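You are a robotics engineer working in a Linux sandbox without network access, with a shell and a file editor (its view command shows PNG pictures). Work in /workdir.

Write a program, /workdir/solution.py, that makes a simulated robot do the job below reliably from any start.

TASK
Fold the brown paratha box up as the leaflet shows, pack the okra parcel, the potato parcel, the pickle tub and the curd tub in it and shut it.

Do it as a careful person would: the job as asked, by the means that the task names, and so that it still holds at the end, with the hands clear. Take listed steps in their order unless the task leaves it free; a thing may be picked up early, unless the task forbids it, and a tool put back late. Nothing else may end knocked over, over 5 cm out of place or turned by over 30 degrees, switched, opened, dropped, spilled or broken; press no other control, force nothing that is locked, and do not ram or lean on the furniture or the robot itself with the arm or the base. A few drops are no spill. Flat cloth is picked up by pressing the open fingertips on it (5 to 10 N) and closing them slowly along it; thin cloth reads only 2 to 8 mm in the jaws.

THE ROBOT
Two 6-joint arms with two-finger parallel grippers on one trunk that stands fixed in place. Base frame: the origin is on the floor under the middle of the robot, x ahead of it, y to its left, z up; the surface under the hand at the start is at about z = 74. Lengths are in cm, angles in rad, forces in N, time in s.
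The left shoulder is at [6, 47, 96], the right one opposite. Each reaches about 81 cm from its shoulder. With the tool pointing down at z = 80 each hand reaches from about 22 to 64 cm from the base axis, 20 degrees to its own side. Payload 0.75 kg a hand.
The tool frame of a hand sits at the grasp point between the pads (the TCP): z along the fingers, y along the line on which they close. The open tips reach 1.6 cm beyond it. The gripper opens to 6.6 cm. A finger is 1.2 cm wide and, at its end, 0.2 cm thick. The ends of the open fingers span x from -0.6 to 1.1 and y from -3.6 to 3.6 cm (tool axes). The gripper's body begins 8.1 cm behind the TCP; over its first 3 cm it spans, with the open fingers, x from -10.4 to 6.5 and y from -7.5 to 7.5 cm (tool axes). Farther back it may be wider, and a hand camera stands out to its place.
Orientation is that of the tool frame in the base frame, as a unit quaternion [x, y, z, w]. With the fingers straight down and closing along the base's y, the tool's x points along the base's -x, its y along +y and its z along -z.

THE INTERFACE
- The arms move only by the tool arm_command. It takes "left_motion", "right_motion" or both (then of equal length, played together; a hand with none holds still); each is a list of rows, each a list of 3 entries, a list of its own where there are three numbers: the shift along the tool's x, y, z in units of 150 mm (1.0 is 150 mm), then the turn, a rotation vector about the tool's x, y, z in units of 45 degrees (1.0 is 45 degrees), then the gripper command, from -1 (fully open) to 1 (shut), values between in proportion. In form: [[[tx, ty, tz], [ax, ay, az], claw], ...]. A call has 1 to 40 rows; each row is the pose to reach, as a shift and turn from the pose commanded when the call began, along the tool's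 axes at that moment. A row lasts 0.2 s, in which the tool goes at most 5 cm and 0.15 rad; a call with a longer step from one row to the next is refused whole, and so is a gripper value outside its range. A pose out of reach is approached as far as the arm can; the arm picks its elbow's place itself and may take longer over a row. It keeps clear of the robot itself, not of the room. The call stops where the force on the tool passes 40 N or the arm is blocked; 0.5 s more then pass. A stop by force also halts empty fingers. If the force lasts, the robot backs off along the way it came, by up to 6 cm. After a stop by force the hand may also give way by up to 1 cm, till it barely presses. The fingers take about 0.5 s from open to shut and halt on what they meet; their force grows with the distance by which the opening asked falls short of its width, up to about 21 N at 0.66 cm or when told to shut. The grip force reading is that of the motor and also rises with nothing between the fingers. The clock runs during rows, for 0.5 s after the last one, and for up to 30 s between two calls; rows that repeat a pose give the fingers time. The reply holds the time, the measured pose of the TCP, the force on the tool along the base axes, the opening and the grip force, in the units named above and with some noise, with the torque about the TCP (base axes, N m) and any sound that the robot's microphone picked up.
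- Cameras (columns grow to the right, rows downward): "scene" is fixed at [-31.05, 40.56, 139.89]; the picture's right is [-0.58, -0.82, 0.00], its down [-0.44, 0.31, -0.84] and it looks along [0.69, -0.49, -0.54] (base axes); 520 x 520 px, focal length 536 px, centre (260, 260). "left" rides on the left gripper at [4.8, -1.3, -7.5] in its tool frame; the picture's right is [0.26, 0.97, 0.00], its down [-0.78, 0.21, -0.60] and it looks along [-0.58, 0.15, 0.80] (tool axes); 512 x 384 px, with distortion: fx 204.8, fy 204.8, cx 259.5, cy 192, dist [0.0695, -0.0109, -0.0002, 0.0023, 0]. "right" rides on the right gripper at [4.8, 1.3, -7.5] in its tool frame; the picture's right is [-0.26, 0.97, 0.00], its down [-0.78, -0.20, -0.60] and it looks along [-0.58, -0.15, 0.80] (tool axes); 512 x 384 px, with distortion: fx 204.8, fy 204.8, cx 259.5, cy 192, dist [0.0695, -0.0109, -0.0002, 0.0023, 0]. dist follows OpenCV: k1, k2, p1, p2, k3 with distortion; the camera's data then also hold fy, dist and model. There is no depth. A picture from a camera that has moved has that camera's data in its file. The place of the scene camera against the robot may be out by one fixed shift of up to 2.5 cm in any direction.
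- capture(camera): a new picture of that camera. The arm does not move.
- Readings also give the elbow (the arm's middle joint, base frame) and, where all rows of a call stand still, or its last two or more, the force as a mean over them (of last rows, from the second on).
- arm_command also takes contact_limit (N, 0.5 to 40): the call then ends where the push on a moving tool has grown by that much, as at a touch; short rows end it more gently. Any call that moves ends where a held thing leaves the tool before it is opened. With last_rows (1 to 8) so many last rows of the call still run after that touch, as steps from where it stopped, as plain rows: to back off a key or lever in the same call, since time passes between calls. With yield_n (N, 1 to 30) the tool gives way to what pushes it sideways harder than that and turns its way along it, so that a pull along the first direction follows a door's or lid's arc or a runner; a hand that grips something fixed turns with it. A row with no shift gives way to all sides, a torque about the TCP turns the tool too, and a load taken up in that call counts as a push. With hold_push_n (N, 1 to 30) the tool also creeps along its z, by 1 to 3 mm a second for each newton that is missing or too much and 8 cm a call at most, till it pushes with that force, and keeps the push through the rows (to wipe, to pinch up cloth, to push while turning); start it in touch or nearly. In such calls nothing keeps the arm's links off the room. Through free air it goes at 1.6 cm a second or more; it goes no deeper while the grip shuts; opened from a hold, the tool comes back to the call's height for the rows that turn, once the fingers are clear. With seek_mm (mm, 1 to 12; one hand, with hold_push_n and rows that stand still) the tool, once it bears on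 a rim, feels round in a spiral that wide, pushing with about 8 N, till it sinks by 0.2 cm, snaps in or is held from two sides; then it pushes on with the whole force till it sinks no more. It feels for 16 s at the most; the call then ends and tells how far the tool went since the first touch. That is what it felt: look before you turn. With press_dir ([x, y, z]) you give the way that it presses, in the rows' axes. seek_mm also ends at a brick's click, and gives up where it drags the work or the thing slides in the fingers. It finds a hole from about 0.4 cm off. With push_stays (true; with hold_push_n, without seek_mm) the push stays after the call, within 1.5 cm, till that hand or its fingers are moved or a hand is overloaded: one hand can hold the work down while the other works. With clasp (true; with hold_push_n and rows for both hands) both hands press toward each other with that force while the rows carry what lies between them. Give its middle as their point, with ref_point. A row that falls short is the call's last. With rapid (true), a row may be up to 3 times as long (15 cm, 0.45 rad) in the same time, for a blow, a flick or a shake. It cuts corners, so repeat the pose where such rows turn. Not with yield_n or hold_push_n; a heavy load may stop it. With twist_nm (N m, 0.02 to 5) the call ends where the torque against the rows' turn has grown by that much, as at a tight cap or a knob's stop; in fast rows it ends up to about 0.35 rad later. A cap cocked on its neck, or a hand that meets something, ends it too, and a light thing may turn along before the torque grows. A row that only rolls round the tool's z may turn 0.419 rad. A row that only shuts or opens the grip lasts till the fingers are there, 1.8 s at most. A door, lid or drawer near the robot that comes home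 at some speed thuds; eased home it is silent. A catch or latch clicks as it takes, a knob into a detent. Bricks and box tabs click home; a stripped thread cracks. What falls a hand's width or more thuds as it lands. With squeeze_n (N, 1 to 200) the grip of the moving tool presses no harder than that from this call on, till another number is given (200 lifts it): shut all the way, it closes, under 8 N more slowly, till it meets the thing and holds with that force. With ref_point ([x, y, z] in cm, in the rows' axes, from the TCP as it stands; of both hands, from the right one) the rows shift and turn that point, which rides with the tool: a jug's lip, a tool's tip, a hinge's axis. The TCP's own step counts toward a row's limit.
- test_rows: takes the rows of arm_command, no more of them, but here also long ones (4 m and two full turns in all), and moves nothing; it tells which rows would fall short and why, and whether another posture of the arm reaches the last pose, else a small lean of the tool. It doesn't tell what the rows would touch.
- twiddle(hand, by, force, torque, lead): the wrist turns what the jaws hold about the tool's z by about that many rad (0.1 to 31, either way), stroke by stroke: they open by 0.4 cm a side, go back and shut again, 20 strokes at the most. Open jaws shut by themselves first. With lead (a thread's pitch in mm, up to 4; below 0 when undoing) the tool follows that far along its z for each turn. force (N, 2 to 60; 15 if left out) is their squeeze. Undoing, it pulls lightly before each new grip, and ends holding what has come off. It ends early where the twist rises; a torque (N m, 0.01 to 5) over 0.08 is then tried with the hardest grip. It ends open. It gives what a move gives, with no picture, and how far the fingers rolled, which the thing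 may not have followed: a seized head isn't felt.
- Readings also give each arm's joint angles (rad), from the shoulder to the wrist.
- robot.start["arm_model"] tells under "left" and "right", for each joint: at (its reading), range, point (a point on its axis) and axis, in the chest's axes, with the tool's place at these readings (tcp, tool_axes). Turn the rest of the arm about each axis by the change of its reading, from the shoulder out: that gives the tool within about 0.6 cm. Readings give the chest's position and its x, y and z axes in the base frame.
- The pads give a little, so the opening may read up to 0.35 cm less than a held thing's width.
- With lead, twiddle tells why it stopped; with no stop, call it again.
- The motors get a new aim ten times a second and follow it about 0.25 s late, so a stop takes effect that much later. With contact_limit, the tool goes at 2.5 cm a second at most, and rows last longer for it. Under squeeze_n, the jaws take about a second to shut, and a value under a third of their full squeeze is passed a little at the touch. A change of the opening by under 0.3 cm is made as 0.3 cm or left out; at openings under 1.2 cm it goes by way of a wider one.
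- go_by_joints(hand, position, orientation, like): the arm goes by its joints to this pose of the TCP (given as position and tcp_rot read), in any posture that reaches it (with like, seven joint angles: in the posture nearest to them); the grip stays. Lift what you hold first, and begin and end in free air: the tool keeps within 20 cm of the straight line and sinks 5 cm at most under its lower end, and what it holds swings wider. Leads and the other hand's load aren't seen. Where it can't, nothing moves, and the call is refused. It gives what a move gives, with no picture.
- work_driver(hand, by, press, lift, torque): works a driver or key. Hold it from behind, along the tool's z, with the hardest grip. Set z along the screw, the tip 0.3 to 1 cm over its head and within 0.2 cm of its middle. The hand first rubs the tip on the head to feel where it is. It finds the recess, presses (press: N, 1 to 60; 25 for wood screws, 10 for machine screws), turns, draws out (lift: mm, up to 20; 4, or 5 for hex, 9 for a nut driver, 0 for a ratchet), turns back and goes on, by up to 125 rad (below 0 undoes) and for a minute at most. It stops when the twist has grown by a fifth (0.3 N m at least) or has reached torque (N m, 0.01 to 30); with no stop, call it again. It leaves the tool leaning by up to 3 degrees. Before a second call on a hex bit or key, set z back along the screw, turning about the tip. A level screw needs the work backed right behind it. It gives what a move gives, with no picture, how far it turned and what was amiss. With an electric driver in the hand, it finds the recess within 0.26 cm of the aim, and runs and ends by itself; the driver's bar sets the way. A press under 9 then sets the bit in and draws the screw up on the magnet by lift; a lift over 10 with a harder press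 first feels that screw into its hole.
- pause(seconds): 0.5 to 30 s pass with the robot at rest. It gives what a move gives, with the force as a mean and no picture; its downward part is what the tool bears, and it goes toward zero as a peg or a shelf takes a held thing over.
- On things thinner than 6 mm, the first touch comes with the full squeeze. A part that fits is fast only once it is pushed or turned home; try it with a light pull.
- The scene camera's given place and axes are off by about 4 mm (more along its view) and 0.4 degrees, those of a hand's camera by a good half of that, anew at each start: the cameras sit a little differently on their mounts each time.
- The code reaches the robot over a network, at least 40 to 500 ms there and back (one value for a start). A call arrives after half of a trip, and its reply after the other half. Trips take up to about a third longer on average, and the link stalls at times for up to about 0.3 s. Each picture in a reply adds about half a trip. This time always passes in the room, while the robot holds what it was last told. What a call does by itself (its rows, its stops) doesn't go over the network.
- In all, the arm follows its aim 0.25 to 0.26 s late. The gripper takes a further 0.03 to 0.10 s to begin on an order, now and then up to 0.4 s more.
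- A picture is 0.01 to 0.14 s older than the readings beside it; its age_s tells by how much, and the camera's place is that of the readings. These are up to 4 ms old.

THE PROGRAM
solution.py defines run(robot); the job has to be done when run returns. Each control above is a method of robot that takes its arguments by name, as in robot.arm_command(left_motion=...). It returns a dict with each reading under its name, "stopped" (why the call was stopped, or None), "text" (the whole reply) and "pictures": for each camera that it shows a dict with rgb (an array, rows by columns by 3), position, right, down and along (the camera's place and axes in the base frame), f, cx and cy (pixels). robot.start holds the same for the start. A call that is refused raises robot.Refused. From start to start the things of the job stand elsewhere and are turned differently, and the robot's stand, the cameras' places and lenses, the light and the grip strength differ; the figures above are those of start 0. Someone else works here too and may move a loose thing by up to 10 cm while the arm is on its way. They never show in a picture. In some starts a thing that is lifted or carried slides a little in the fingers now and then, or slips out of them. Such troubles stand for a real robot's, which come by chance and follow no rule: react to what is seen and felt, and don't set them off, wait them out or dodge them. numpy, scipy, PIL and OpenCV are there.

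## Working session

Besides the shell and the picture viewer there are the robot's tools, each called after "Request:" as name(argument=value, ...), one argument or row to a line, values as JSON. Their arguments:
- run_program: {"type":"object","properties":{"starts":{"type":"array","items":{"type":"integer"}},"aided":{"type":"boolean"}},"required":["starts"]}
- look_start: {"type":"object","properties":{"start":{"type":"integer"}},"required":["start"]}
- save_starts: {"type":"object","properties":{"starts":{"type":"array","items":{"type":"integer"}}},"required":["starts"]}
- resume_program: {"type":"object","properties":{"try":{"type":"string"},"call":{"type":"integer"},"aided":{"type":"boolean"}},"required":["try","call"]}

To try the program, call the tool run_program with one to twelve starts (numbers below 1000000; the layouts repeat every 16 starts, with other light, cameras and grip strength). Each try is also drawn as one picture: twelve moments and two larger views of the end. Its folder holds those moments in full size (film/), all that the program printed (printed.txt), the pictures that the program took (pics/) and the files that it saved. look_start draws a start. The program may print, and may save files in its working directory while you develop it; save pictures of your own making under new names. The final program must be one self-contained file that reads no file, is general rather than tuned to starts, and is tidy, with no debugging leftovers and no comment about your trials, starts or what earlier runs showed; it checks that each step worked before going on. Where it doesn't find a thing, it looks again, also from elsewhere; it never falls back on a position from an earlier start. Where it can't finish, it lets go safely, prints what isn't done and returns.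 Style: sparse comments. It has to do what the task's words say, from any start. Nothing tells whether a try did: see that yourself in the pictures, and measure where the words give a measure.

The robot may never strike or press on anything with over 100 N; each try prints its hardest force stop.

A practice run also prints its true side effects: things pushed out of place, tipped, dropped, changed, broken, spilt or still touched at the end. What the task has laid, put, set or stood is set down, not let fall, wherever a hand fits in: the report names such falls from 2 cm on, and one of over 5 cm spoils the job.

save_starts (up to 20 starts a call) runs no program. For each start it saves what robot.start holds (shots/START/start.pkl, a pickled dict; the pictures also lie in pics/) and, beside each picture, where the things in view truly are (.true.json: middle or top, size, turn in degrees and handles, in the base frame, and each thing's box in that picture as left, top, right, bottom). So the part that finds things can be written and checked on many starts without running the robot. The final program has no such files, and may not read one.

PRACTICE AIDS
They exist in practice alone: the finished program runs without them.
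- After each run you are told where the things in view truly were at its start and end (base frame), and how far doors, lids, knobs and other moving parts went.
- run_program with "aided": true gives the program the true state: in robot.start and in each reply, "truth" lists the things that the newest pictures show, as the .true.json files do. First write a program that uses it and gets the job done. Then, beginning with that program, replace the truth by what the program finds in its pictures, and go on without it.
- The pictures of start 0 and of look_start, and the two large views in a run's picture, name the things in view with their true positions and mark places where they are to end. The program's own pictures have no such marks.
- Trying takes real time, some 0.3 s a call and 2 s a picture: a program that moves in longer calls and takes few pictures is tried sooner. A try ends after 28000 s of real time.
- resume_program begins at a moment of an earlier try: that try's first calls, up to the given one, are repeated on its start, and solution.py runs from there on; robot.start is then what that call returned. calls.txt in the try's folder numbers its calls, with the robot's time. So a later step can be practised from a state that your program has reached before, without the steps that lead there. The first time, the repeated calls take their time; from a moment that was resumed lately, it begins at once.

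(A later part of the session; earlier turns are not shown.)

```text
truly, parts that move: brown paratha box right front ear turns from 90 (shut) to 0 (open) degrees: -0 at the start, -0 to -0 on the way, -0 at the end; brown paratha box right side turns from 90 (shut) to 0 (open) degrees: 0 at the start, 0 to 0 on the way, 0 at the end; brown paratha box front wall turns from 90 (shut) to 0 (open) degrees: -0 at the start, -0 to -0 on the way, -0 at the end; brown paratha box wall top turns from 90 (shut) to 0 (open) degrees: -0 at the start, -0 to -0 on the way, -0 at the end; brown paratha box inner wall turns from 90 (shut) to 0 (open) degrees: -0 at the start, -0 to -0 on the way, -0 at the end; brown paratha box right back ear turns from 90 (shut) to 0 (open) degrees: 0 at the start, 0 to 0 on the way, 0 at the end; brown paratha box back wall turns from 90 (shut) to 0 (open) degrees: -0 at the start, -0 to -0 on the way, -0 at the end; brown paratha box left front ear turns from 90 (shut) to 0 (open) degrees: -0 at the start, -0 to -0 on the way, -0 at the end
Traceback (most recent call last):
  File "solution.py", line 738, in run
    views = E.calibrate()
  File "solution.py", line 695, in new
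    out = old(self, *a, **k); f(self, out, *a, **k); return out
                              ~^^^^^^^^^^^^^^^^^^^^
  File "solution.py", line 733, in _
    compare(eyes.card, "calibrated")
    ~~~~~~~^^^^^^^^^^^^^^^^^^^^^^^^^
  File "solution.py", line 716, in compare
    " ".join("%s=%.0f/%.0f" % (_short(n), card[n], math.degrees(s[card.index(n)])) for n in card.NAMES[1:] if abs(wrap(e[card.index(n)])) > 0.09 or n in getattr(SPY, "unsure", ())))
    ~~~~~~~~^^^^^^^^^^^^^^^^^^^^^^^^^^^^^^^^^^^^^^^^^^^^^^^^^^^^^^^^^^^^^^^^^^^^^^^^^^^^^^^^^^^^^^^^^^^^^^^^^^^^^^^^^^^^^^^^^^^^^^^^^^^^^^^^^^^^^^^^^^^^^^^^^^^^^^^^^^^^^^^^^^^^^^^^
  File "solution.py", line 716, in <genexpr>
    " ".join("%s=%.0f/%.0f" % (_short(n), card[n], math.degrees(s[card.index(n)])) for n in card.NAMES[1:] if abs(wrap(e[card.index(n)])) > 0.09 or n in getattr(SPY, "unsure", ())))
                                                                                                                                                    ^^^^^^^^^^^^^^^^^^^^^^^^^^^^^^^
TypeError: argument of type 'function' is not iterable

start 7: the program crashed; ended at 66 s after 40 calls; force stops 0; side effects: none; picture: runs/063_start7/film.png
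truly, at the start (base frame, cm): brown paratha box middle [33.8, -26.0, 74.1], turned 155.0 degrees; okra parcel middle [48.6, 15.2, 75.6], turned 179.0 degrees; brown paratha box inside top [33.8, -26.1, 74.2], turned 155.0 degrees; potato parcel middle [41.8, 15.3, 75.6], turned -179.0 degrees; pickle tub middle [48.7, 2.9, 75.8], turned 180.0 degrees; curd tub middle [41.5, 3.0, 75.8], turned 180.0 degrees; order tray middle [45.2, 10.5, 74.6], turned 180.0 degrees; brown paratha box right front ear middle [28.1, -9.4, 74.1], turned to -0.0 degrees (shut 90.0, open 0.0); brown paratha box front wall middle [39.1, -14.6, 74.1], turned to -0.0 degrees (shut 90.0, open 0.0); brown paratha box wall top middle [40.3, -12.0, 74.1], turned to -0.0 degrees (shut 90.0, open 0.0); brown paratha box right side middle [22.7, -20.9, 74.1], turned to 0.0 degrees (shut 90.0, open 0.0); brown paratha box inner wall middle [41.5, -9.5, 74.1], turned to -0.0 degrees (shut 90.0, open 0.0); brown paratha box left front ear middle [50.2, -19.6, 74.1], turned to -0.0 degrees (shut 90.0, open 0.0); brown paratha box left side middle [44.9, -31.1, 74.1], turned to -0.0 degrees (shut 90.0, open 0.0); brown paratha box right back ear middle [17.5, -32.2, 74.1], turned to 0.0 degrees (shut 90.0, open 0.0); brown paratha box back wall middle [28.5, -37.4, 74.1], turned to -0.0 degrees (shut 90.0, open 0.0)
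truly, at the end (base frame, cm): brown paratha box middle [33.8, -26.0, 74.1], turned 155.0 degrees; okra parcel middle [48.6, 15.2, 75.6], turned 179.0 degrees; brown paratha box inside top [33.8, -26.1, 74.2], turned 155.0 degrees; potato parcel middle [41.8, 15.3, 75.6], turned -179.0 degrees; pickle tub middle [48.7, 2.9, 75.8], turned 180.0 degrees; curd tub middle [41.5, 3.0, 75.8], turned 180.0 degrees; brown paratha box left lid wing middle [33.5, -53.6, 74.1], turned to 0.0 degrees (shut 90.0, open 0.0); brown paratha box lid middle [23.4, -48.5, 74.1], turned to -0.0 degrees (shut 90.0, open 0.0); brown paratha box lid flap middle [18.5, -59.2, 74.1], turned to 0.0 degrees (shut 90.0, open 0.0); brown paratha box left back ear middle [39.6, -42.5, 74.1], turned to 0.0 degrees (shut 90.0, open 0.0); brown paratha box back wall middle [28.5, -37.4, 74.1], turned to -0.0 degrees (shut 90.0, open 0.0); brown paratha box right front ear middle [28.1, -9.4, 74.1], turned to -0.0 degrees (shut 90.0, open 0.0); order tray middle [45.2, 10.5, 74.6], turned 180.0 degrees; brown paratha box inner wall middle [41.5, -9.5, 74.1], turned to -0.0 degrees (shut 90.0, open 0.0); brown paratha box wall top middle [40.3, -12.0, 74.1], turned to -0.0 degrees (shut 90.0, open 0.0); brown paratha box right back ear middle [17.5, -32.2, 74.1], turned to 0.0 degrees (shut 90.0, open 0.0)
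truly, parts that move: brown paratha box right front ear turns from 90 (shut) to 0 (open) degrees: -0 at the start, -0 to -0 on the way, -0 at the end; brown paratha box front wall turns from 90 (shut) to 0 (open) degrees: -0 at the start, -0 to -0 on the way, -0 at the end; brown paratha box wall top turns from 90 (shut) to 0 (open) degrees: -0 at the start, -0 to -0 on the way, -0 at the end; brown paratha box right side turns from 90 (shut) to 0 (open) degrees: 0 at the start, 0 to 0 on the way, 0 at the end; brown paratha box inner wall turns from 90 (shut) to 0 (open) degrees: -0 at the start, -0 to -0 on the way, -0 at the end; brown paratha box left front ear turns from 90 (shut) to 0 (open) degrees: -0 at the start, -0 to -0 on the way, -0 at the end; brown paratha box left side turns from 90 (shut) to 0 (open) degrees: -0 at the start, -0 to -0 on the way, -0 at the end; brown paratha box right back ear turns from 90 (shut) to 0 (open) degrees: 0 at the start, 0 to 0 on the way, 0 at the end
Traceback (most recent call last):
  File "solution.py", line 738, in run
    views = E.calibrate()
  File "solution.py", line 695, in new
    out = old(self, *a, **k); f(self, out, *a, **k); return out
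                              ~^^^^^^^^^^^^^^^^^^^^
  File "solution.py", line 733, in _
    compare(eyes.card, "calibrated")
    ~~~~~~~^^^^^^^^^^^^^^^^^^^^^^^^^
  File "solution.py", line 716, in compare
    " ".join("%s=%.0f/%.0f" % (_short(n), card[n], math.degrees(s[card.index(n)])) for n in card.NAMES[1:] if abs(wrap(e[card.index(n)])) > 0.09 or n in getattr(SPY, "unsure", ())))
    ~~~~~~~~^^^^^^^^^^^^^^^^^^^^^^^^^^^^^^^^^^^^^^^^^^^^^^^^^^^^^^^^^^^^^^^^^^^^^^^^^^^^^^^^^^^^^^^^^^^^^^^^^^^^^^^^^^^^^^^^^^^^^^^^^^^^^^^^^^^^^^^^^^^^^^^^^^^^^^^^^^^^^^^^^^^^^^^^
  File "solution.py", line 716, in <genexpr>
    " ".join("%s=%.0f/%.0f" % (_short(n), card[n], math.degrees(s[card.index(n)])) for n in card.NAMES[1:] if abs(wrap(e[card.index(n)])) > 0.09 or n in getattr(SPY, "unsure", ())))
                                                                                                                                                    ^^^^^^^^^^^^^^^^^^^^^^^^^^^^^^^
TypeError: argument of type 'function' is not iterable

start 8: the program crashed; ended at 80 s after 40 calls; force stops 0; side effects: none; picture: runs/063_start8/film.png
truly, at the start (base frame, cm): brown paratha box middle [42.5, -11.5, 74.1], turned 164.0 degrees; okra parcel middle [57.1, 20.8, 75.7], turned 146.0 degrees; brown paratha box inside top [42.5, -11.6, 74.2], turned 164.0 degrees; potato parcel middle [51.4, 24.6, 75.7], turned 148.0 degrees; pickle tub middle [50.6, 10.4, 76.0], turned 147.0 degrees; curd tub middle [44.6, 14.4, 76.0], turned 147.0 degrees; brown paratha box right side middle [30.7, -8.2, 74.1], turned to 0.0 degrees (shut 90.0, open 0.0); brown paratha box right front ear middle [34.2, 3.9, 74.1], turned to -0.0 degrees (shut 90.0, open 0.0); order tray middle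 [51.7, 18.7, 74.8], turned 147.0 degrees; brown paratha box right back ear middle [27.4, -20.3, 74.1], turned to 0.0 degrees (shut 90.0, open 0.0); brown paratha box front wall middle [45.9, 0.6, 74.1], turned to -0.0 degrees (shut 90.0, open 0.0); brown paratha box wall top middle [46.6, 3.3, 74.1], turned to -0.0 degrees (shut 90.0, open 0.0); brown paratha box inner wall middle [47.4, 6.0, 74.1], turned to -0.0 degrees (shut 90.0, open 0.0); brown paratha box back wall middle [39.1, -23.6, 74.1], turned to 0.0 degrees (shut 90.0, open 0.0); brown paratha box left side middle [54.3, -14.8, 74.1], turned to 0.0 degrees (shut 90.0, open 0.0); brown paratha box right lid wing middle [24.8, -32.7, 74.1], turned to 0.0 degrees (shut 90.0, open 0.0)
truly, at the end (base frame, cm): brown paratha box middle [42.5, -11.5, 74.1], turned 164.0 degrees; okra parcel middle [57.1, 20.8, 75.7], turned 146.0 degrees; brown paratha box inside top [42.5, -11.6, 74.2], turned 164.0 degrees; potato parcel middle [51.4, 24.6, 75.7], turned 148.0 degrees; pickle tub middle [50.6, 10.4, 76.0], turned 147.0 degrees; curd tub middle [44.6, 14.4, 76.0], turned 147.0 degrees; brown paratha box right side middle [30.7, -8.2, 74.1], turned to 0.0 degrees (shut 90.0, open 0.0); brown paratha box lid flap middle [32.6, -46.7, 74.1], turned to -0.0 degrees (shut 90.0, open 0.0); brown paratha box right front ear middle [34.2, 3.9, 74.1], turned to -0.0 degrees (shut 90.0, open 0.0); brown paratha box front wall middle [45.9, 0.6, 74.1], turned to -0.0 degrees (shut 90.0, open 0.0); brown paratha box right back ear middle [27.4, -20.3, 74.1], turned to 0.0 degrees (shut 90.0, open 0.0); brown paratha box wall top middle [46.6, 3.3, 74.1], turned to -0.0 degrees (shut 90.0, open 0.0); brown paratha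 box back wall middle [39.1, -23.6, 74.1], turned to 0.0 degrees (shut 90.0, open 0.0); brown paratha box lid middle [35.8, -35.4, 74.1], turned to 0.0 degrees (shut 90.0, open 0.0); brown paratha box inner wall middle [47.4, 6.0, 74.1], turned to -0.0 degrees (shut 90.0, open 0.0); brown paratha box right lid wing middle [24.8, -32.7, 74.1], turned to 0.0 degrees (shut 90.0, open 0.0)
truly, parts that move: brown paratha box right side turns from 90 (shut) to 0 (open) degrees: 0 at the start, 0 to 0 on the way, 0 at the end; brown paratha box right front ear turns from 90 (shut) to 0 (open) degrees: -0 at the start, -0 to -0 on the way, -0 at the end; brown paratha box right back ear turns from 90 (shut) to 0 (open) degrees: 0 at the start, 0 to 0 on the way, 0 at the end; brown paratha box front wall turns from 90 (shut) to 0 (open) degrees: -0 at the start, -0 to -0 on the way, -0 at the end; brown paratha box wall top turns from 90 (shut) to 0 (open) degrees: -0 at the start, -0 to -0 on the way, -0 at the end; brown paratha box inner wall turns from 90 (shut) to 0 (open) degrees: -0 at the start, -0 to -0 on the way, -0 at the end; brown paratha box back wall turns from 90 (shut) to 0 (open) degrees: 0 at the start, 0 to 0 on the way, 0 at the end; brown paratha box left side turns from 90 (shut) to 0 (open) degrees: 0 at the start, 0 to 0 on the way, 0 at the end
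Traceback (most recent call last):
  File "solution.py", line 738, in run
    views = E.calibrate()
  File "solution.py", line 695, in new
    out = old(self, *a, **k); f(self, out, *a, **k); return out
                              ~^^^^^^^^^^^^^^^^^^^^
  File "solution.py", line 733, in _
    compare(eyes.card, "calibrated")
    ~~~~~~~^^^^^^^^^^^^^^^^^^^^^^^^^
  File "solution.py", line 716, in compare
    " ".join("%s=%.0f/%.0f" % (_short(n), card[n], math.degrees(s[card.index(n)])) for n in card.NAMES[1:] if abs(wrap(e[card.index(n)])) > 0.09 or n in getattr(SPY, "unsure", ())))
    ~~~~~~~~^^^^^^^^^^^^^^^^^^^^^^^^^^^^^^^^^^^^^^^^^^^^^^^^^^^^^^^^^^^^^^^^^^^^^^^^^^^^^^^^^^^^^^^^^^^^^^^^^^^^^^^^^^^^^^^^^^^^^^^^^^^^^^^^^^^^^^^^^^^^^^^^^^^^^^^^^^^^^^^^^^^^^^^^
  File "solution.py", line 716, in <genexpr>
    " ".join("%s=%.0f/%.0f" % (_short(n), card[n], math.degrees(s[card.index(n)])) for n in card.NAMES[1:] if abs(wrap(e[card.index(n)])) > 0.09 or n in getattr(SPY, "unsure", ())))
                                                                                                                                                    ^^^^^^^^^^^^^^^^^^^^^^^^^^^^^^^
TypeError: argument of type 'function' is not iterable

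start 13: the program crashed; ended at 80 s after 40 calls; force stops 0; side effects: none; picture: runs/063_start13/film.png
truly, at the start (base frame, cm): brown paratha box middle [39.3, -15.7, 74.1], turned -170.0 degrees; okra parcel middle [36.0, 13.5, 75.7], turned -9.0 degrees; brown paratha box inside top [39.3, -15.8, 74.2], turned -170.0 degrees; potato parcel middle [42.7, 12.6, 75.7], turned -7.0 degrees; pickle tub middle [37.4, 25.7, 75.8], turned -8.0 degrees; curd tub middle [44.6, 24.8, 75.8], turned -8.0 degrees; brown paratha box right front ear middle [25.2, -5.2, 74.1], turned to -0.0 degrees (shut 90.0, open 0.0); brown paratha box front wall middle [37.2, -3.3, 74.1], turned to 0.1 degrees (shut 90.0, open 0.0); brown paratha box right side middle [27.2, -17.7, 74.1], turned to -0.0 degrees (shut 90.0, open 0.0); brown paratha box wall top middle [36.7, -0.5, 74.1], turned to -0.1 degrees (shut 90.0, open 0.0); order tray middle [40.0, 17.8, 74.8], turned -8.0 degrees; brown paratha box inner wall middle [36.3, 2.3, 74.1], turned to -0.1 degrees (shut 90.0, open 0.0); brown paratha box left front ear middle [49.2, -1.2, 74.1], turned to -0.0 degrees (shut 90.0, open 0.0); brown paratha box right back ear middle [29.3, -30.0, 74.1], turned to -0.0 degrees (shut 90.0, open 0.0); brown paratha box left side middle [51.3, -13.7, 74.1], turned to 0.0 degrees (shut 90.0, open 0.0); brown paratha box back wall middle [41.4, -28.1, 74.1], turned to 0.0 degrees (shut 90.0, open 0.0)
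truly, at the end (base frame, cm): brown paratha box middle [39.3, -15.7, 74.1], turned -170.0 degrees; okra parcel middle [36.0, 13.5, 75.7], turned -9.0 degrees; brown paratha box inside top [39.3, -15.8, 74.2], turned -170.0 degrees; potato parcel middle [42.7, 12.6, 75.7], turned -7.0 degrees; pickle tub middle [37.4, 25.7, 75.8], turned -8.0 degrees; curd tub middle [44.6, 24.8, 75.8], turned -8.0 degrees; brown paratha box front wall middle [37.2, -3.3, 74.1], turned to 0.1 degrees (shut 90.0, open 0.0); brown paratha box right front ear middle [25.2, -5.2, 74.1], turned to -0.0 degrees (shut 90.0, open 0.0); brown paratha box wall top middle [36.7, -0.5, 74.1], turned to -0.1 degrees (shut 90.0, open 0.0); brown paratha box right side middle [27.2, -17.7, 74.1], turned to -0.0 degrees (shut 90.0, open 0.0); brown paratha box inner wall middle [36.3, 2.3, 74.1], turned to -0.1 degrees (shut 90.0, open 0.0); brown paratha box left front ear middle [49.2, -1.2, 74.1], turned to -0.0 degrees (shut 90.0, open 0.0); brown paratha box left side middle [51.3, -13.7, 74.1], turned to 0.0 degrees (shut 90.0, open 0.0); brown paratha box back wall middle [41.4, -28.1, 74.1], turned to 0.0 degrees (shut 90.0, open 0.0); brown paratha box right back ear middle [29.3, -30.0, 74.1], turned to -0.0 degrees (shut 90.0, open 0.0); brown paratha box right lid wing middle [32.3, -42.4, 74.1], turned to 0.0 degrees (shut 90.0, open 0.0)
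truly, parts that move: brown paratha box right front ear turns from 90 (shut) to 0 (open) degrees: -0 at the start, -0 to -0 on the way, -0 at the end; brown paratha box front wall turns from 90 (shut) to 0 (open) degrees: 0.1 at the start, 0.1 to 0.1 on the way, 0.1 at the end; brown paratha box right side turns from 90 (shut) to 0 (open) degrees: -0 at the start, -0 to -0 on the way, -0 at the end; brown paratha box wall top turns from 90 (shut) to 0 (open) degrees: -0.1 at the start, -0.1 to -0.1 on the way, -0.1 at the end; brown paratha box inner wall turns from 90 (shut) to 0 (open) degrees: -0.1 at the start, -0.1 to -0.1 on the way, -0.1 at the end; brown paratha box left front ear turns from 90 (shut) to 0 (open) degrees: -0 at the start, -0 to -0 on the way, -0 at the end; brown paratha box right back ear turns from 90 (shut) to 0 (open) degrees: -0 at the start, -0 to -0 on the way, -0 at the end; brown paratha box left side turns from 90 (shut) to 0 (open) degrees: 0 at the start, 0 to 0 on the way, 0 at the end
Traceback (most recent call last):
  File "solution.py", line 738, in run
    views = E.calibrate()
  File "solution.py", line 695, in new
    out = old(self, *a, **k); f(self, out, *a, **k); return out
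                              ~^^^^^^^^^^^^^^^^^^^^
  File "solution.py", line 733, in _
    compare(eyes.card, "calibrated")
    ~~~~~~~^^^^^^^^^^^^^^^^^^^^^^^^^
  File "solution.py", line 716, in compare
    " ".join("%s=%.0f/%.0f" % (_short(n), card[n], math.degrees(s[card.index(n)])) for n in card.NAMES[1:] if abs(wrap(e[card.index(n)])) > 0.09 or n in getattr(SPY, "unsure", ())))
    ~~~~~~~~^^^^^^^^^^^^^^^^^^^^^^^^^^^^^^^^^^^^^^^^^^^^^^^^^^^^^^^^^^^^^^^^^^^^^^^^^^^^^^^^^^^^^^^^^^^^^^^^^^^^^^^^^^^^^^^^^^^^^^^^^^^^^^^^^^^^^^^^^^^^^^^^^^^^^^^^^^^^^^^^^^^^^^^^
  File "solution.py", line 716, in <genexpr>
    " ".join("%s=%.0f/%.0f" % (_short(n), card[n], math.degrees(s[card.index(n)])) for n in card.NAMES[1:] if abs(wrap(e[card.index(n)])) > 0.09 or n in getattr(SPY, "unsure", ())))
                                                                                                                                                    ^^^^^^^^^^^^^^^^^^^^^^^^^^^^^^^
TypeError: argument of type 'function' is not iterable
```

```bash
cd /workdir; for d in runs/063_*; do echo $d; grep -E 'CAL|SEE|stopp|reach' $d/log.txt | cut -c1-200; done
```

```text
runs/063_start0
CAL 36 16 True worst 6.0 prior 2.9
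CAL 38 17 True worst 6.0 prior 2.8
CAL 40 18 True worst 6.0 prior 2.9
runs/063_start13
CAL 36 16 True worst 3.4 prior 2.9
CAL 38 17 True worst 3.4 prior 2.9
CAL 40 18 True worst 3.4 prior 2.9
runs/063_start2
CAL 36 16 True worst 3.7 prior 3.0
CAL 38 17 True worst 3.7 prior 3.1
CAL 40 18 True worst 3.7 prior 3.1
runs/063_start3
CAL 36 16 True worst 4.1 prior 2.3
CAL 38 17 True worst 4.1 prior 2.2
CAL 40 18 True worst 4.1 prior 2.4
runs/063_start4
CAL 36 16 True worst 5.3 prior 2.5
CAL 38 17 True worst 5.3 prior 2.4
CAL 40 18 True worst 5.3 prior 2.4
runs/063_start5
CAL 36 16 True worst 4.5 prior 2.1
CAL 38 17 True worst 4.5 prior 2.1
CAL 40 18 True worst 4.5 prior 2.2
runs/063_start7
CAL 36 16 True worst 4.9 prior 2.5
CAL 38 17 True worst 4.9 prior 2.3
CAL 40 18 True worst 4.9 prior 2.3
runs/063_start8
CAL 36 16 True worst 4.4 prior 2.5
CAL 38 17 True worst 4.4 prior 2.4
CAL 40 18 True worst 4.4 prior 2.4
```

```bash
cd /workdir; ls; wc -l src/* dev/*.py | tail -70; cat src/kin.py
```

```text
__pycache__
dev
pics
runs
shots
solution.py
src
start0
v
    28 dev/crease.py
   138 dev/dbg.py
    25 dev/e1.py
    57 dev/e10.py
    19 dev/e11.py
    12 dev/e12.py
    24 dev/e13.py
     9 dev/e14.py
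    19 dev/e15.py
     8 dev/e16.py
    13 dev/e17.py
     6 dev/e18.py
    10 dev/e19.py
    22 dev/e2.py
    19 dev/e20.py
    12 dev/e21.py
    20 dev/e22.py
    42 dev/e23.py
    21 dev/e24.py
    17 dev/e25.py
    14 dev/e26.py
    36 dev/e27.py
    45 dev/e28.py
    19 dev/e29.py
    20 dev/e3.py
    34 dev/e30.py
    18 dev/e31.py
    14 dev/e32.py
    23 dev/e33.py
    38 dev/e34.py
    49 dev/e35.py
    74 dev/e36.py
    42 dev/e37.py
    15 dev/e38.py
    43 dev/e4.py
    47 dev/e5.py
    62 dev/e6.py
    43 dev/e7.py
    55 dev/e8.py
    19 dev/e9.py
    99 dev/eyes.py
    25 dev/fing.py
   151 dev/fold.py
    17 dev/fr.py
    22 dev/fr2.py
    39 dev/geo.py
   140 dev/kin.py
    28 dev/lib.py
     7 dev/lidnote.py
    10 dev/lidp.py
    19 dev/mont.py
   148 dev/rig.py
   253 dev/see.py
    19 dev/t1.py
    10 dev/t10.py
    36 dev/t11.py
    16 dev/t12.py
    10 dev/t13.py
    13 dev/t14.py
    45 dev/t2.py
    18 dev/t3.py
     9 dev/t4.py
    19 dev/t5.py
    17 dev/t6.py
    20 dev/t7.py
    11 dev/t8.py
    20 dev/t9.py
    22 dev/top.py
    21 dev/top2.py
  3513 total
import itertools
import math
import re

import cv2
import numpy as np
from scipy.ndimage import gaussian_filter1d, map_coordinates
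from scipy.optimize import least_squares
from scipy.spatial.transform import Rotation

HANDS = ("left", "right")
UP = np.array([0.0, 0.0, 1.0])
TABLE = 74.0
TRUNK = 17.4
FULL_GAP = 6.6


def vec(*v):
    return np.array(v, float)


def unit(v):
    v = np.asarray(v, float)
    return v / np.linalg.norm(v)


def rot(v):
    return cv2.Rodrigues(np.asarray(v, float).reshape(3, 1))[0]


def rotvec(R):
    return Rotation.from_matrix(R).as_rotvec()


def rot_about(k, a):
    i, j = (k + 1) % 3, (k + 2) % 3
    R, c, s = np.zeros(np.shape(a) + (3, 3)), np.cos(a), np.sin(a)
    R[..., i, i], R[..., j, j], R[..., j, i], R[..., i, j], R[..., k, k] = c, c, s, -s, 1
    return R


def rot_y(a):
    return rot_about(1, a)


def rot_z(a):
    return rot_about(2, a)


def polar(degrees):
    return vec(math.cos(math.radians(degrees)), math.sin(math.radians(degrees)))


def wrap(a):
    return (a + math.pi) % (2 * math.pi) - math.pi


def axes(z, y):
    """Tool orientation with the fingers along z, closing as nearly as possible along y."""
    z = unit(z)
    y = unit(np.asarray(y, float) - z * np.dot(y, z))
    return np.column_stack([np.cross(y, z), y, z])


DOWN = axes(-UP, (0, 1, 0))


class Arm:
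    """Kinematics of one arm; `error` holds joint offsets, base turn and shift, camera turn and shift."""

    USED = [0, 1, 3, 4, 5, 6]
    STIFFNESS = np.array([7000.0, 24000.0, 20000.0, 12000.0, 16000.0, 3000.0])
    BODY = np.array([(x, y, z) for x, y in ((-10.4, 0), (6.5, 0), (2.5, 7.5), (2.5, -7.5), (-2.5, 7.5), (-2.5, -7.5))
                     for z in (-8.1, -12)])

    def __init__(self, hand, start):
        model = start["arm_model"][hand]
        points = np.array(model["point"])
        self.sign = -1.0 if hand == "left" else 1.0
        self.shoulder = points[1] + np.round(start["chest position"], 1)
        self.upper = np.linalg.norm(points[3] - points[1])
        self.fore = np.linalg.norm(points[5] - points[3])
        self.hand = np.linalg.norm(np.array(model["tcp"]) - points[5])
        elbow = points[3] - points[1]
        heading = self.sign * model["at"][0]
        reach = elbow[0] * math.cos(heading) + elbow[1] * math.sin(heading)
        self.crank = math.atan2(reach, elbow[2]) - model["at"][1]
        self.range = np.array(model["range"])[self.USED]
        self.error = np.zeros(18)

    def forward(self, q):
        turn = rot_z(self.sign * q[0])
        elbow = self.shoulder + turn @ rot_y(q[1] + self.crank)[:, 2] * self.upper
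        fore = turn @ rot_y(q[1] + q[2])
        R = fore @ rot_z(self.sign * q[3]) @ rot_y(q[4]) @ rot_z(self.sign * q[5])
        return elbow + fore[:, 2] * self.fore + R[:, 2] * self.hand, R

    def inverse(self, p, R, near=None):
        """Joint angles with the elbow up, and the reach that is left over."""
        d = p - R[..., 2] * self.hand - self.shoulder
        heading, slope = np.arctan2(d[..., 1], d[..., 0]), np.arctan2(np.hypot(d[..., 0], d[..., 1]), d[..., 2])
        far = np.linalg.norm(d, axis=-1)
        inner = [np.arccos(np.clip((a * a + far * far - b * b) / (2 * a * far), -1, 1))
                 for a, b in ((self.upper, self.fore), (self.fore, self.upper))]
        lift, fore = slope - inner[0] - self.crank, slope + inner[1]
        W = (rot_z(heading) @ rot_y(fore)).swapaxes(-1, -2) @ R
        roll, spin = np.arctan2(W[..., 1, 2], W[..., 0, 2]), np.arctan2(W[..., 2, 1], -W[..., 2, 0])
        bend = np.arccos(np.clip(W[..., 2, 2], -1, 1))
        q = np.stack([self.sign * heading, lift, fore - lift, self.sign * roll, bend, self.sign * spin], -1)
        if near is not None:
            flipped = np.r_[q[:3], q[3] + math.pi, -bend, q[5] + math.pi]
            q = min((near + wrap(o - near) for o in (q, flipped)), key=lambda o: np.abs(o - near).sum())
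        return q, self.upper + self.fore - far

    def give(self, q, force, at):
        """How far the soft joints must be driven past q to push with this force at a point of the tool."""
        p, R = self.forward(q)
        moved = [self.forward(q + d) for d in 1e-5 * np.eye(6)]
        return np.array([force @ (p1 - p + (R1 - R) @ at) for p1, R1 in moved]) / 1e-5 / self.STIFFNESS

    def true_pose(self, q, error=None):
        e = self.error if error is None else error
        p, R = self.forward(q + e[:6])
        base = rot(e[6:9])
        return self.shoulder + base @ (p - self.shoulder) + e[9:12], base @ R

    def joints_for(self, p, R, near=None):
        e = self.error
        base = rot(e[6:9])
        q, spare = self.inverse(self.shoulder + (p - e[9:12] - self.shoulder) @ base, base.T @ R,
                                None if near is None else near + e[:6])
        return q - e[:6], spare

    def off_trunk(self, p, R):
        return p[..., 0] + (R[..., 0, :] @ self.BODY.T).min(-1) - TRUNK - 0.8

    def slack(self, p, R):
        """By about how many cm a pose is clear of the limits of the arm; takes arrays of poses too."""
        q, spare = self.joints_for(p, R)
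        limits = 14 * np.minimum(q - self.range[:, 0], self.range[:, 1] - q).min(-1) - 0.2
        wrist = 12 * np.minimum(q[..., 4] - 0.3, 2.0 - np.abs(q[..., 3]))
        return np.minimum.reduce([spare - 0.3, limits, wrist, self.off_trunk(p, R)])

    def corrected(self, q, p, R, error=None):
        """The true place of a frame on the gripper that reads as (p, R) at joint angles q."""
        p0, R0 = self.forward(q)
        p1, R1 = self.true_pose(q, error)
        return p1 + R1 @ R0.T @ (p - p0), R1 @ R0.T @ R

    def camera(self, q, p, R, error=None):
        e = self.error if error is None else error
        p, R = self.corrected(q, p, R, e)
        return p + R @ e[15:18], R @ rot(e[12:15])
```

```bash
cd /workdir; cat src/rig.py; cat src/dbg.py src/c1.py src/mk.sh
```

```text
class Trouble(Exception):
    """A step of the job did not work."""


class Rig:
    """Moves the hands along paths given as true poses in the base frame."""

    FRICTION = np.array([0.004, 0.010, 0.009, 0.006, 0.009, 0.007])
    LEVER = np.array([45.0, 45.0, 35.0, 15.0, 25.0, 8.0])

    def __init__(self, robot):
        self.robot = robot
        self.reading = robot.start
        self.arms = {hand: Arm(hand, robot.start) for hand in HANDS}
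        self.opening = {hand: self.gap(hand) for hand in HANDS}
        self.aim, self.target, self.lead, self.load, self.sag = {}, {}, {}, {}, {}
        for hand in HANDS:
            self.give_up(hand)

    def give_up(self, hand):
        """The robot has dropped its aim and holds the hand where it is."""
        self.aim[hand], self.target[hand] = self.read_pose(hand), self.joints(hand)
        self.lead[hand], self.load[hand], self.sag[hand] = np.zeros((3, 6))

    def joints(self, hand):
        return np.array(self.reading[hand + "_joint angles"])[Arm.USED]

    def read_pose(self, hand):
        return np.array(self.reading[hand + "_position"]), self.arms[hand].forward(self.joints(hand))[1]

    def pose(self, hand):
        return self.arms[hand].corrected(self.joints(hand), *self.read_pose(hand))

    def goal(self, hand):
        return self.arms[hand].true_pose(self.target[hand])

    def gap(self, hand):
        return self.reading[hand + "_finger_gap"]

    def force(self, hand):
        return np.array(self.reading[hand + "_ft_force"])

    def look(self, camera):
        picture = dict(self.robot.capture(camera=camera)["pictures"][camera])
        picture["camera"] = camera
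        if camera in HANDS:
            picture["joints"], picture["gap"] = self.joints(camera), self.gap(camera)
        return picture

    def rows(self, hand, ways, step, turn, push=None, at=(0.4, 0, 1.55)):
        """Joint angles, openings and loads, row by row, through (position, orientation[, opening]) waypoints."""
        arm, q, gap, load = self.arms[hand], self.target[hand], self.opening[hand], self.load[hand]
        p, R = self.goal(hand)
        out = []
        for number, way in enumerate(ways):
            p1, R1 = np.asarray(way[0], float), way[1]
            gap1 = way[2] if len(way) > 2 else gap
            w = rotvec(R.T @ R1)
            n = max(1, math.ceil(max(np.linalg.norm(p1 - p) / step, np.linalg.norm(w) / turn) - 1e-6))
            for k in range(1, n + 1):
                q = arm.joints_for(p + (p1 - p) * k / n, R @ rot(w * k / n), q)[0]
                wanted = np.zeros(6) if push is None else arm.give(q, push, np.asarray(at, float))
                load = load + (wanted - load) / (1 if number else n - k + 1)
                out.append((q, gap + (gap1 - gap) * k / n, load))
            p, R, gap = p1, R1, gap1
        return out

    def play(self, hand, rows, carrying=False, **options):
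        """Sends rows, led a little to make up for the joints' friction; tells if they all ran."""
        arm = self.arms[hand]
        while rows:
            (p0, R0), motion, passed = self.aim[hand], [], []
            p, R = p0, R0
            for number, (q, gap, load) in enumerate(rows):
                lead = np.clip(self.lead[hand] + 2 * (q - self.target[hand]), -self.FRICTION, self.FRICTION)
                p1, R1 = arm.forward(q + load + lead + self.sag[hand])
                w = rotvec(R.T @ R1)
                n = 1 + int(max(np.linalg.norm(p1 - p) / 4.9, np.linalg.norm(w) / 0.145))
                if len(motion) + n > 40:
                    break
                claw = 1.0 if gap <= 0 else float(np.clip((3.3 - gap) / 3.39, -1, 1))
                for s in np.arange(1, n + 1) / n:
                    motion.append([(R0.T @ (p + s * (p1 - p) - p0) / 15).tolist(),
                                   (rotvec(R0.T @ R @ rot(s * w)) * 4 / math.pi).tolist(), claw])
                    passed.append(number + 1)
                p, R = self.aim[hand] = p1, R1
                self.target[hand], self.opening[hand], self.load[hand], self.lead[hand] = q, gap, load, lead
            self.reading = self.robot.arm_command(**{hand + "_motion": motion}, **options)
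            let_go = re.search(r"stopped in row (\d+).*held thing left", self.reading["text"])
            if let_go and not carrying:
                self.aim[hand] = self.read_pose(hand)
                rows = rows[passed[int(let_go[1]) - 1] - 1:]
            elif self.reading["stopped"] or hand + " hand out of reach" in self.reading["text"]:
                self.give_up(hand)
                return False
            else:
                rows = rows[passed[-1]:]
        return True

    def move(self, hand, *ways, step=3.5, turn=0.09, push=None, at=(0.4, 0, 1.55), **options):
        return self.play(hand, self.rows(hand, ways, step, turn, push, at), **options)

    def grip(self, hand, gap, **options):
        return self.play(hand, [(self.target[hand], gap, self.load[hand])] * 3, **options)

    def go(self, hand, *ways, within=0.15, **options):
        """A move through free air that works off what friction and sag leave between the hand and its target."""
        if not self.move(hand, *ways, **options):
            return False
        for _ in range(3):
            p, R = self.pose(hand)
            if np.linalg.norm(p - ways[-1][0]) + 8 * np.linalg.norm(rotvec(R.T @ ways[-1][1])) < 2 * within:
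                break
            lack = self.target[hand] - self.joints(hand)
            lack = np.clip(lack, -0.03, 0.03) * (np.abs(lack) > 0.4 * within / self.LEVER)
            self.lead[hand] = np.where(lack * self.lead[hand] < 0, 0.5 * np.sign(lack) * self.FRICTION, self.lead[hand])
            self.sag[hand] = self.sag[hand] + lack
            if not self.play(hand, [(self.target[hand], self.opening[hand], self.load[hand])]):
                return False
        return True

    def travel(self, hand, p, R, gap=FULL_GAP, **options):
        """Goes through free air by the joints, which keeps the wrist from winding up; never lower than its ends."""
        arm, q0 = self.arms[hand], self.target[hand]
        q1 = arm.joints_for(np.asarray(p, float), R)[0]
        poses = [arm.forward(q0 + s * (q1 - q0)) for s in np.linspace(0, 1, 21)]
        n = math.ceil(20 * max(max(np.linalg.norm(b[0] - a[0]) / 4.2, np.linalg.norm(rotvec(a[1].T @ b[1])) / 0.12)
                               for a, b in zip(poses, poses[1:])) + 1e-6)
        low = min(poses[0][0][2], poses[-1][0][2])
        near = min(arm.off_trunk(*poses[0]), arm.off_trunk(*poses[-1]), 1)
        rows = []
        for k in range(1, n + 1):
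            q = q0 + k / n * (q1 - q0)
            p, R = arm.forward(q)
            aside = np.maximum(vec(near - arm.off_trunk(p, R), 0, low - p[2]), 0)
            rows.append((arm.inverse(p + aside, R, q)[0], gap, np.zeros(6)))
        return self.play(hand, rows, **options)

    def fly(self, hand, p, R, gap=FULL_GAP, over=0.0):
        """Rises to the height `over`, travels and comes down again."""
        p0, R0 = self.goal(hand)
        if p0[2] < over - 0.5:
            self.move(hand, (vec(*p0[:2], over), R0))
        arrived = self.travel(hand, vec(*p[:2], max(over, p[2])), R, gap)
        return arrived and (p[2] >= over or self.move(hand, (p, R)))

    def park(self, hand, over=0.0):
        place = vec(30, 38 if hand == "left" else -52, 102)
        return np.linalg.norm(self.goal(hand)[0] - place) < 2 or self.fly(hand, place, DOWN, over=over)


import pickle, os, time as _time, traceback
np.set_printoptions(precision=2, suppress=True, linewidth=250)
_log = open("log.txt", "w", buffering=1)
def log(*a):
    print(*a, file=_log)
_STD = ("stops so far", "time", "left_", "right_", "left j", "right j", "chest")
_short = lambda k: "".join(w[0] for w in k.split())
class Spy:
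    def __init__(s, robot):
        s.robot, s.start, s.Refused, s.calls, s.truth, s.rig = robot, robot.start, robot.Refused, 0, {}, None
        s.take(robot.start)
    def take(s, r):
        for t in r.get("truth") or []:
            s.truth[t["name"].replace("brown paratha box ", "")] = dict(t, call=s.calls)
    def brief(s):
        b = s.truth.get("brown paratha box")
        if not b: return ""
        return "| %s %.0f %s " % (b["centre"], (b["yaw"] % 360) - 180, b["tilt"] or "") + " ".join("%s=%.0f" % (_short(k), t["now"]) for k, t in sorted(s.truth.items()) if "now" in t and abs(t["now"]) > 0.9 and t["call"] == s.calls)
    def __getattr__(s, name):
        def call(**kw):
            r = getattr(s.robot, name)(**kw)
            s.calls += 1; s.take(r)
            if name == "arm_command" and s.rig:
                rig = s.rig; rig.reading = r
                h = "left" if "left_motion" in kw else "right"
                extra = [l[:110] for l in r["text"].split("\n") if not l.startswith(_STD)]
                p, R = rig.pose(h); g, G = rig.goal(h)
                log(s.calls, "t%.1f" % r["time"], h[0], len(kw[h + "_motion"]), "at", p, "err", p - g, np.degrees(rotvec(R @ G.T)).round(1), "F", rig.force(h), "gap", rig.gap(h), r[h + "_finger_force"], *extra, s.brief())
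            return r
        return call
SPY = None
def after(cls, name):
    def deco(f):
        old = getattr(cls, name)
        def new(self, *a, **k):
            out = old(self, *a, **k); f(self, out, *a, **k); return out
        setattr(cls, name, new)
    return deco
def before(cls, name):
    def deco(f):
        old = getattr(cls, name)
        def new(self, *a, **k):
            f(self, *a, **k); return old(self, *a, **k)
        setattr(cls, name, new)
    return deco
def true_state(card):
    T = SPY.truth; s = card.state.copy()
    if "brown paratha box" not in T: return s
    b = T["brown paratha box"]
    s[:2] = b["centre"][:2]; s[5] = wrap(math.radians(b["yaw"] + 180))
    for n in card.NAMES[1:]:
        if n in T: s[card.index(n)] = math.radians(T[n].get("now", 0))
    return s
def compare(card, *tag):
    s = true_state(card); e = card.state - s
    log("SEE", SPY.calls, *tag, card.state[:2], "%.0f" % math.degrees(card.heading), "err", e[:2], "%.1f" % math.degrees(wrap(e[5])),
        " ".join("%s=%.0f/%.0f" % (_short(n), card[n], math.degrees(s[card.index(n)])) for n in card.NAMES[1:] if abs(wrap(e[card.index(n)])) > 0.09 or n in getattr(SPY, "unsure", ())))
@after(Rig, "__init__")
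def _(rig, out, robot): SPY.rig = rig
@after(Rig, "look")
def _(rig, pic, camera):
    ok, jpg = cv2.imencode(".png", np.asarray(pic["rgb"], np.uint8))
    pickle.dump(dict(pic=dict(pic, rgb=jpg), truth=SPY.truth, error={h: a.error for h, a in rig.arms.items()}, state=SPY.eyes.card.state.copy(), tints=SPY.eyes.tints[camera].astype(np.float32) if camera in HANDS else None), open("p%04d.pkl" % SPY.calls, "wb"))
@after(Eyes, "__init__")
def _(eyes, out, rig): SPY.eyes = eyes
@after(Eyes, "sighting")
def _(eyes, s, view):
    if not s: log("CAL no sighting", SPY.calls)
@after(Eyes, "adjust")
def _(eyes, ok, S):
    if not ok or len(S) > 15: log("CAL", SPY.calls, len(S), ok, "worst %.1f prior %.1f" % (max(eyes.misfits[1:]), eyes.misfits[0]))
@after(Eyes, "calibrate")
def _(eyes, out):
    compare(eyes.card, "calibrated")
def run(robot):
    global SPY
    SPY = Spy(robot)
    rig = Rig(SPY); E = Eyes(rig)
    views = E.calibrate()
    pickle.dump(({h: a.error for h, a in rig.arms.items()}, E.card.state, SPY.calls, robot.start), open("cal.pkl", "wb"))
    T = SPY.truth
    c = vec(*T["order tray"]["centre"][:2], 76)
    for d, roll in (((-12, 6), 0), ((-6, 10), -50), ((-10, -3), 40)):
        p = vec(min(max(c[0] + d[0], 29), 50), c[1] + d[1], 91)
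        R = E.facing(p, c, roll)
        if rig.arms["left"].slack(p, R) > 0:
            rig.travel("left", p, R); E.view("left")
#!/bin/bash
cd /workdir/src; cat "$@" > ../solution.py; python3 -m py_compile ../solution.py
```

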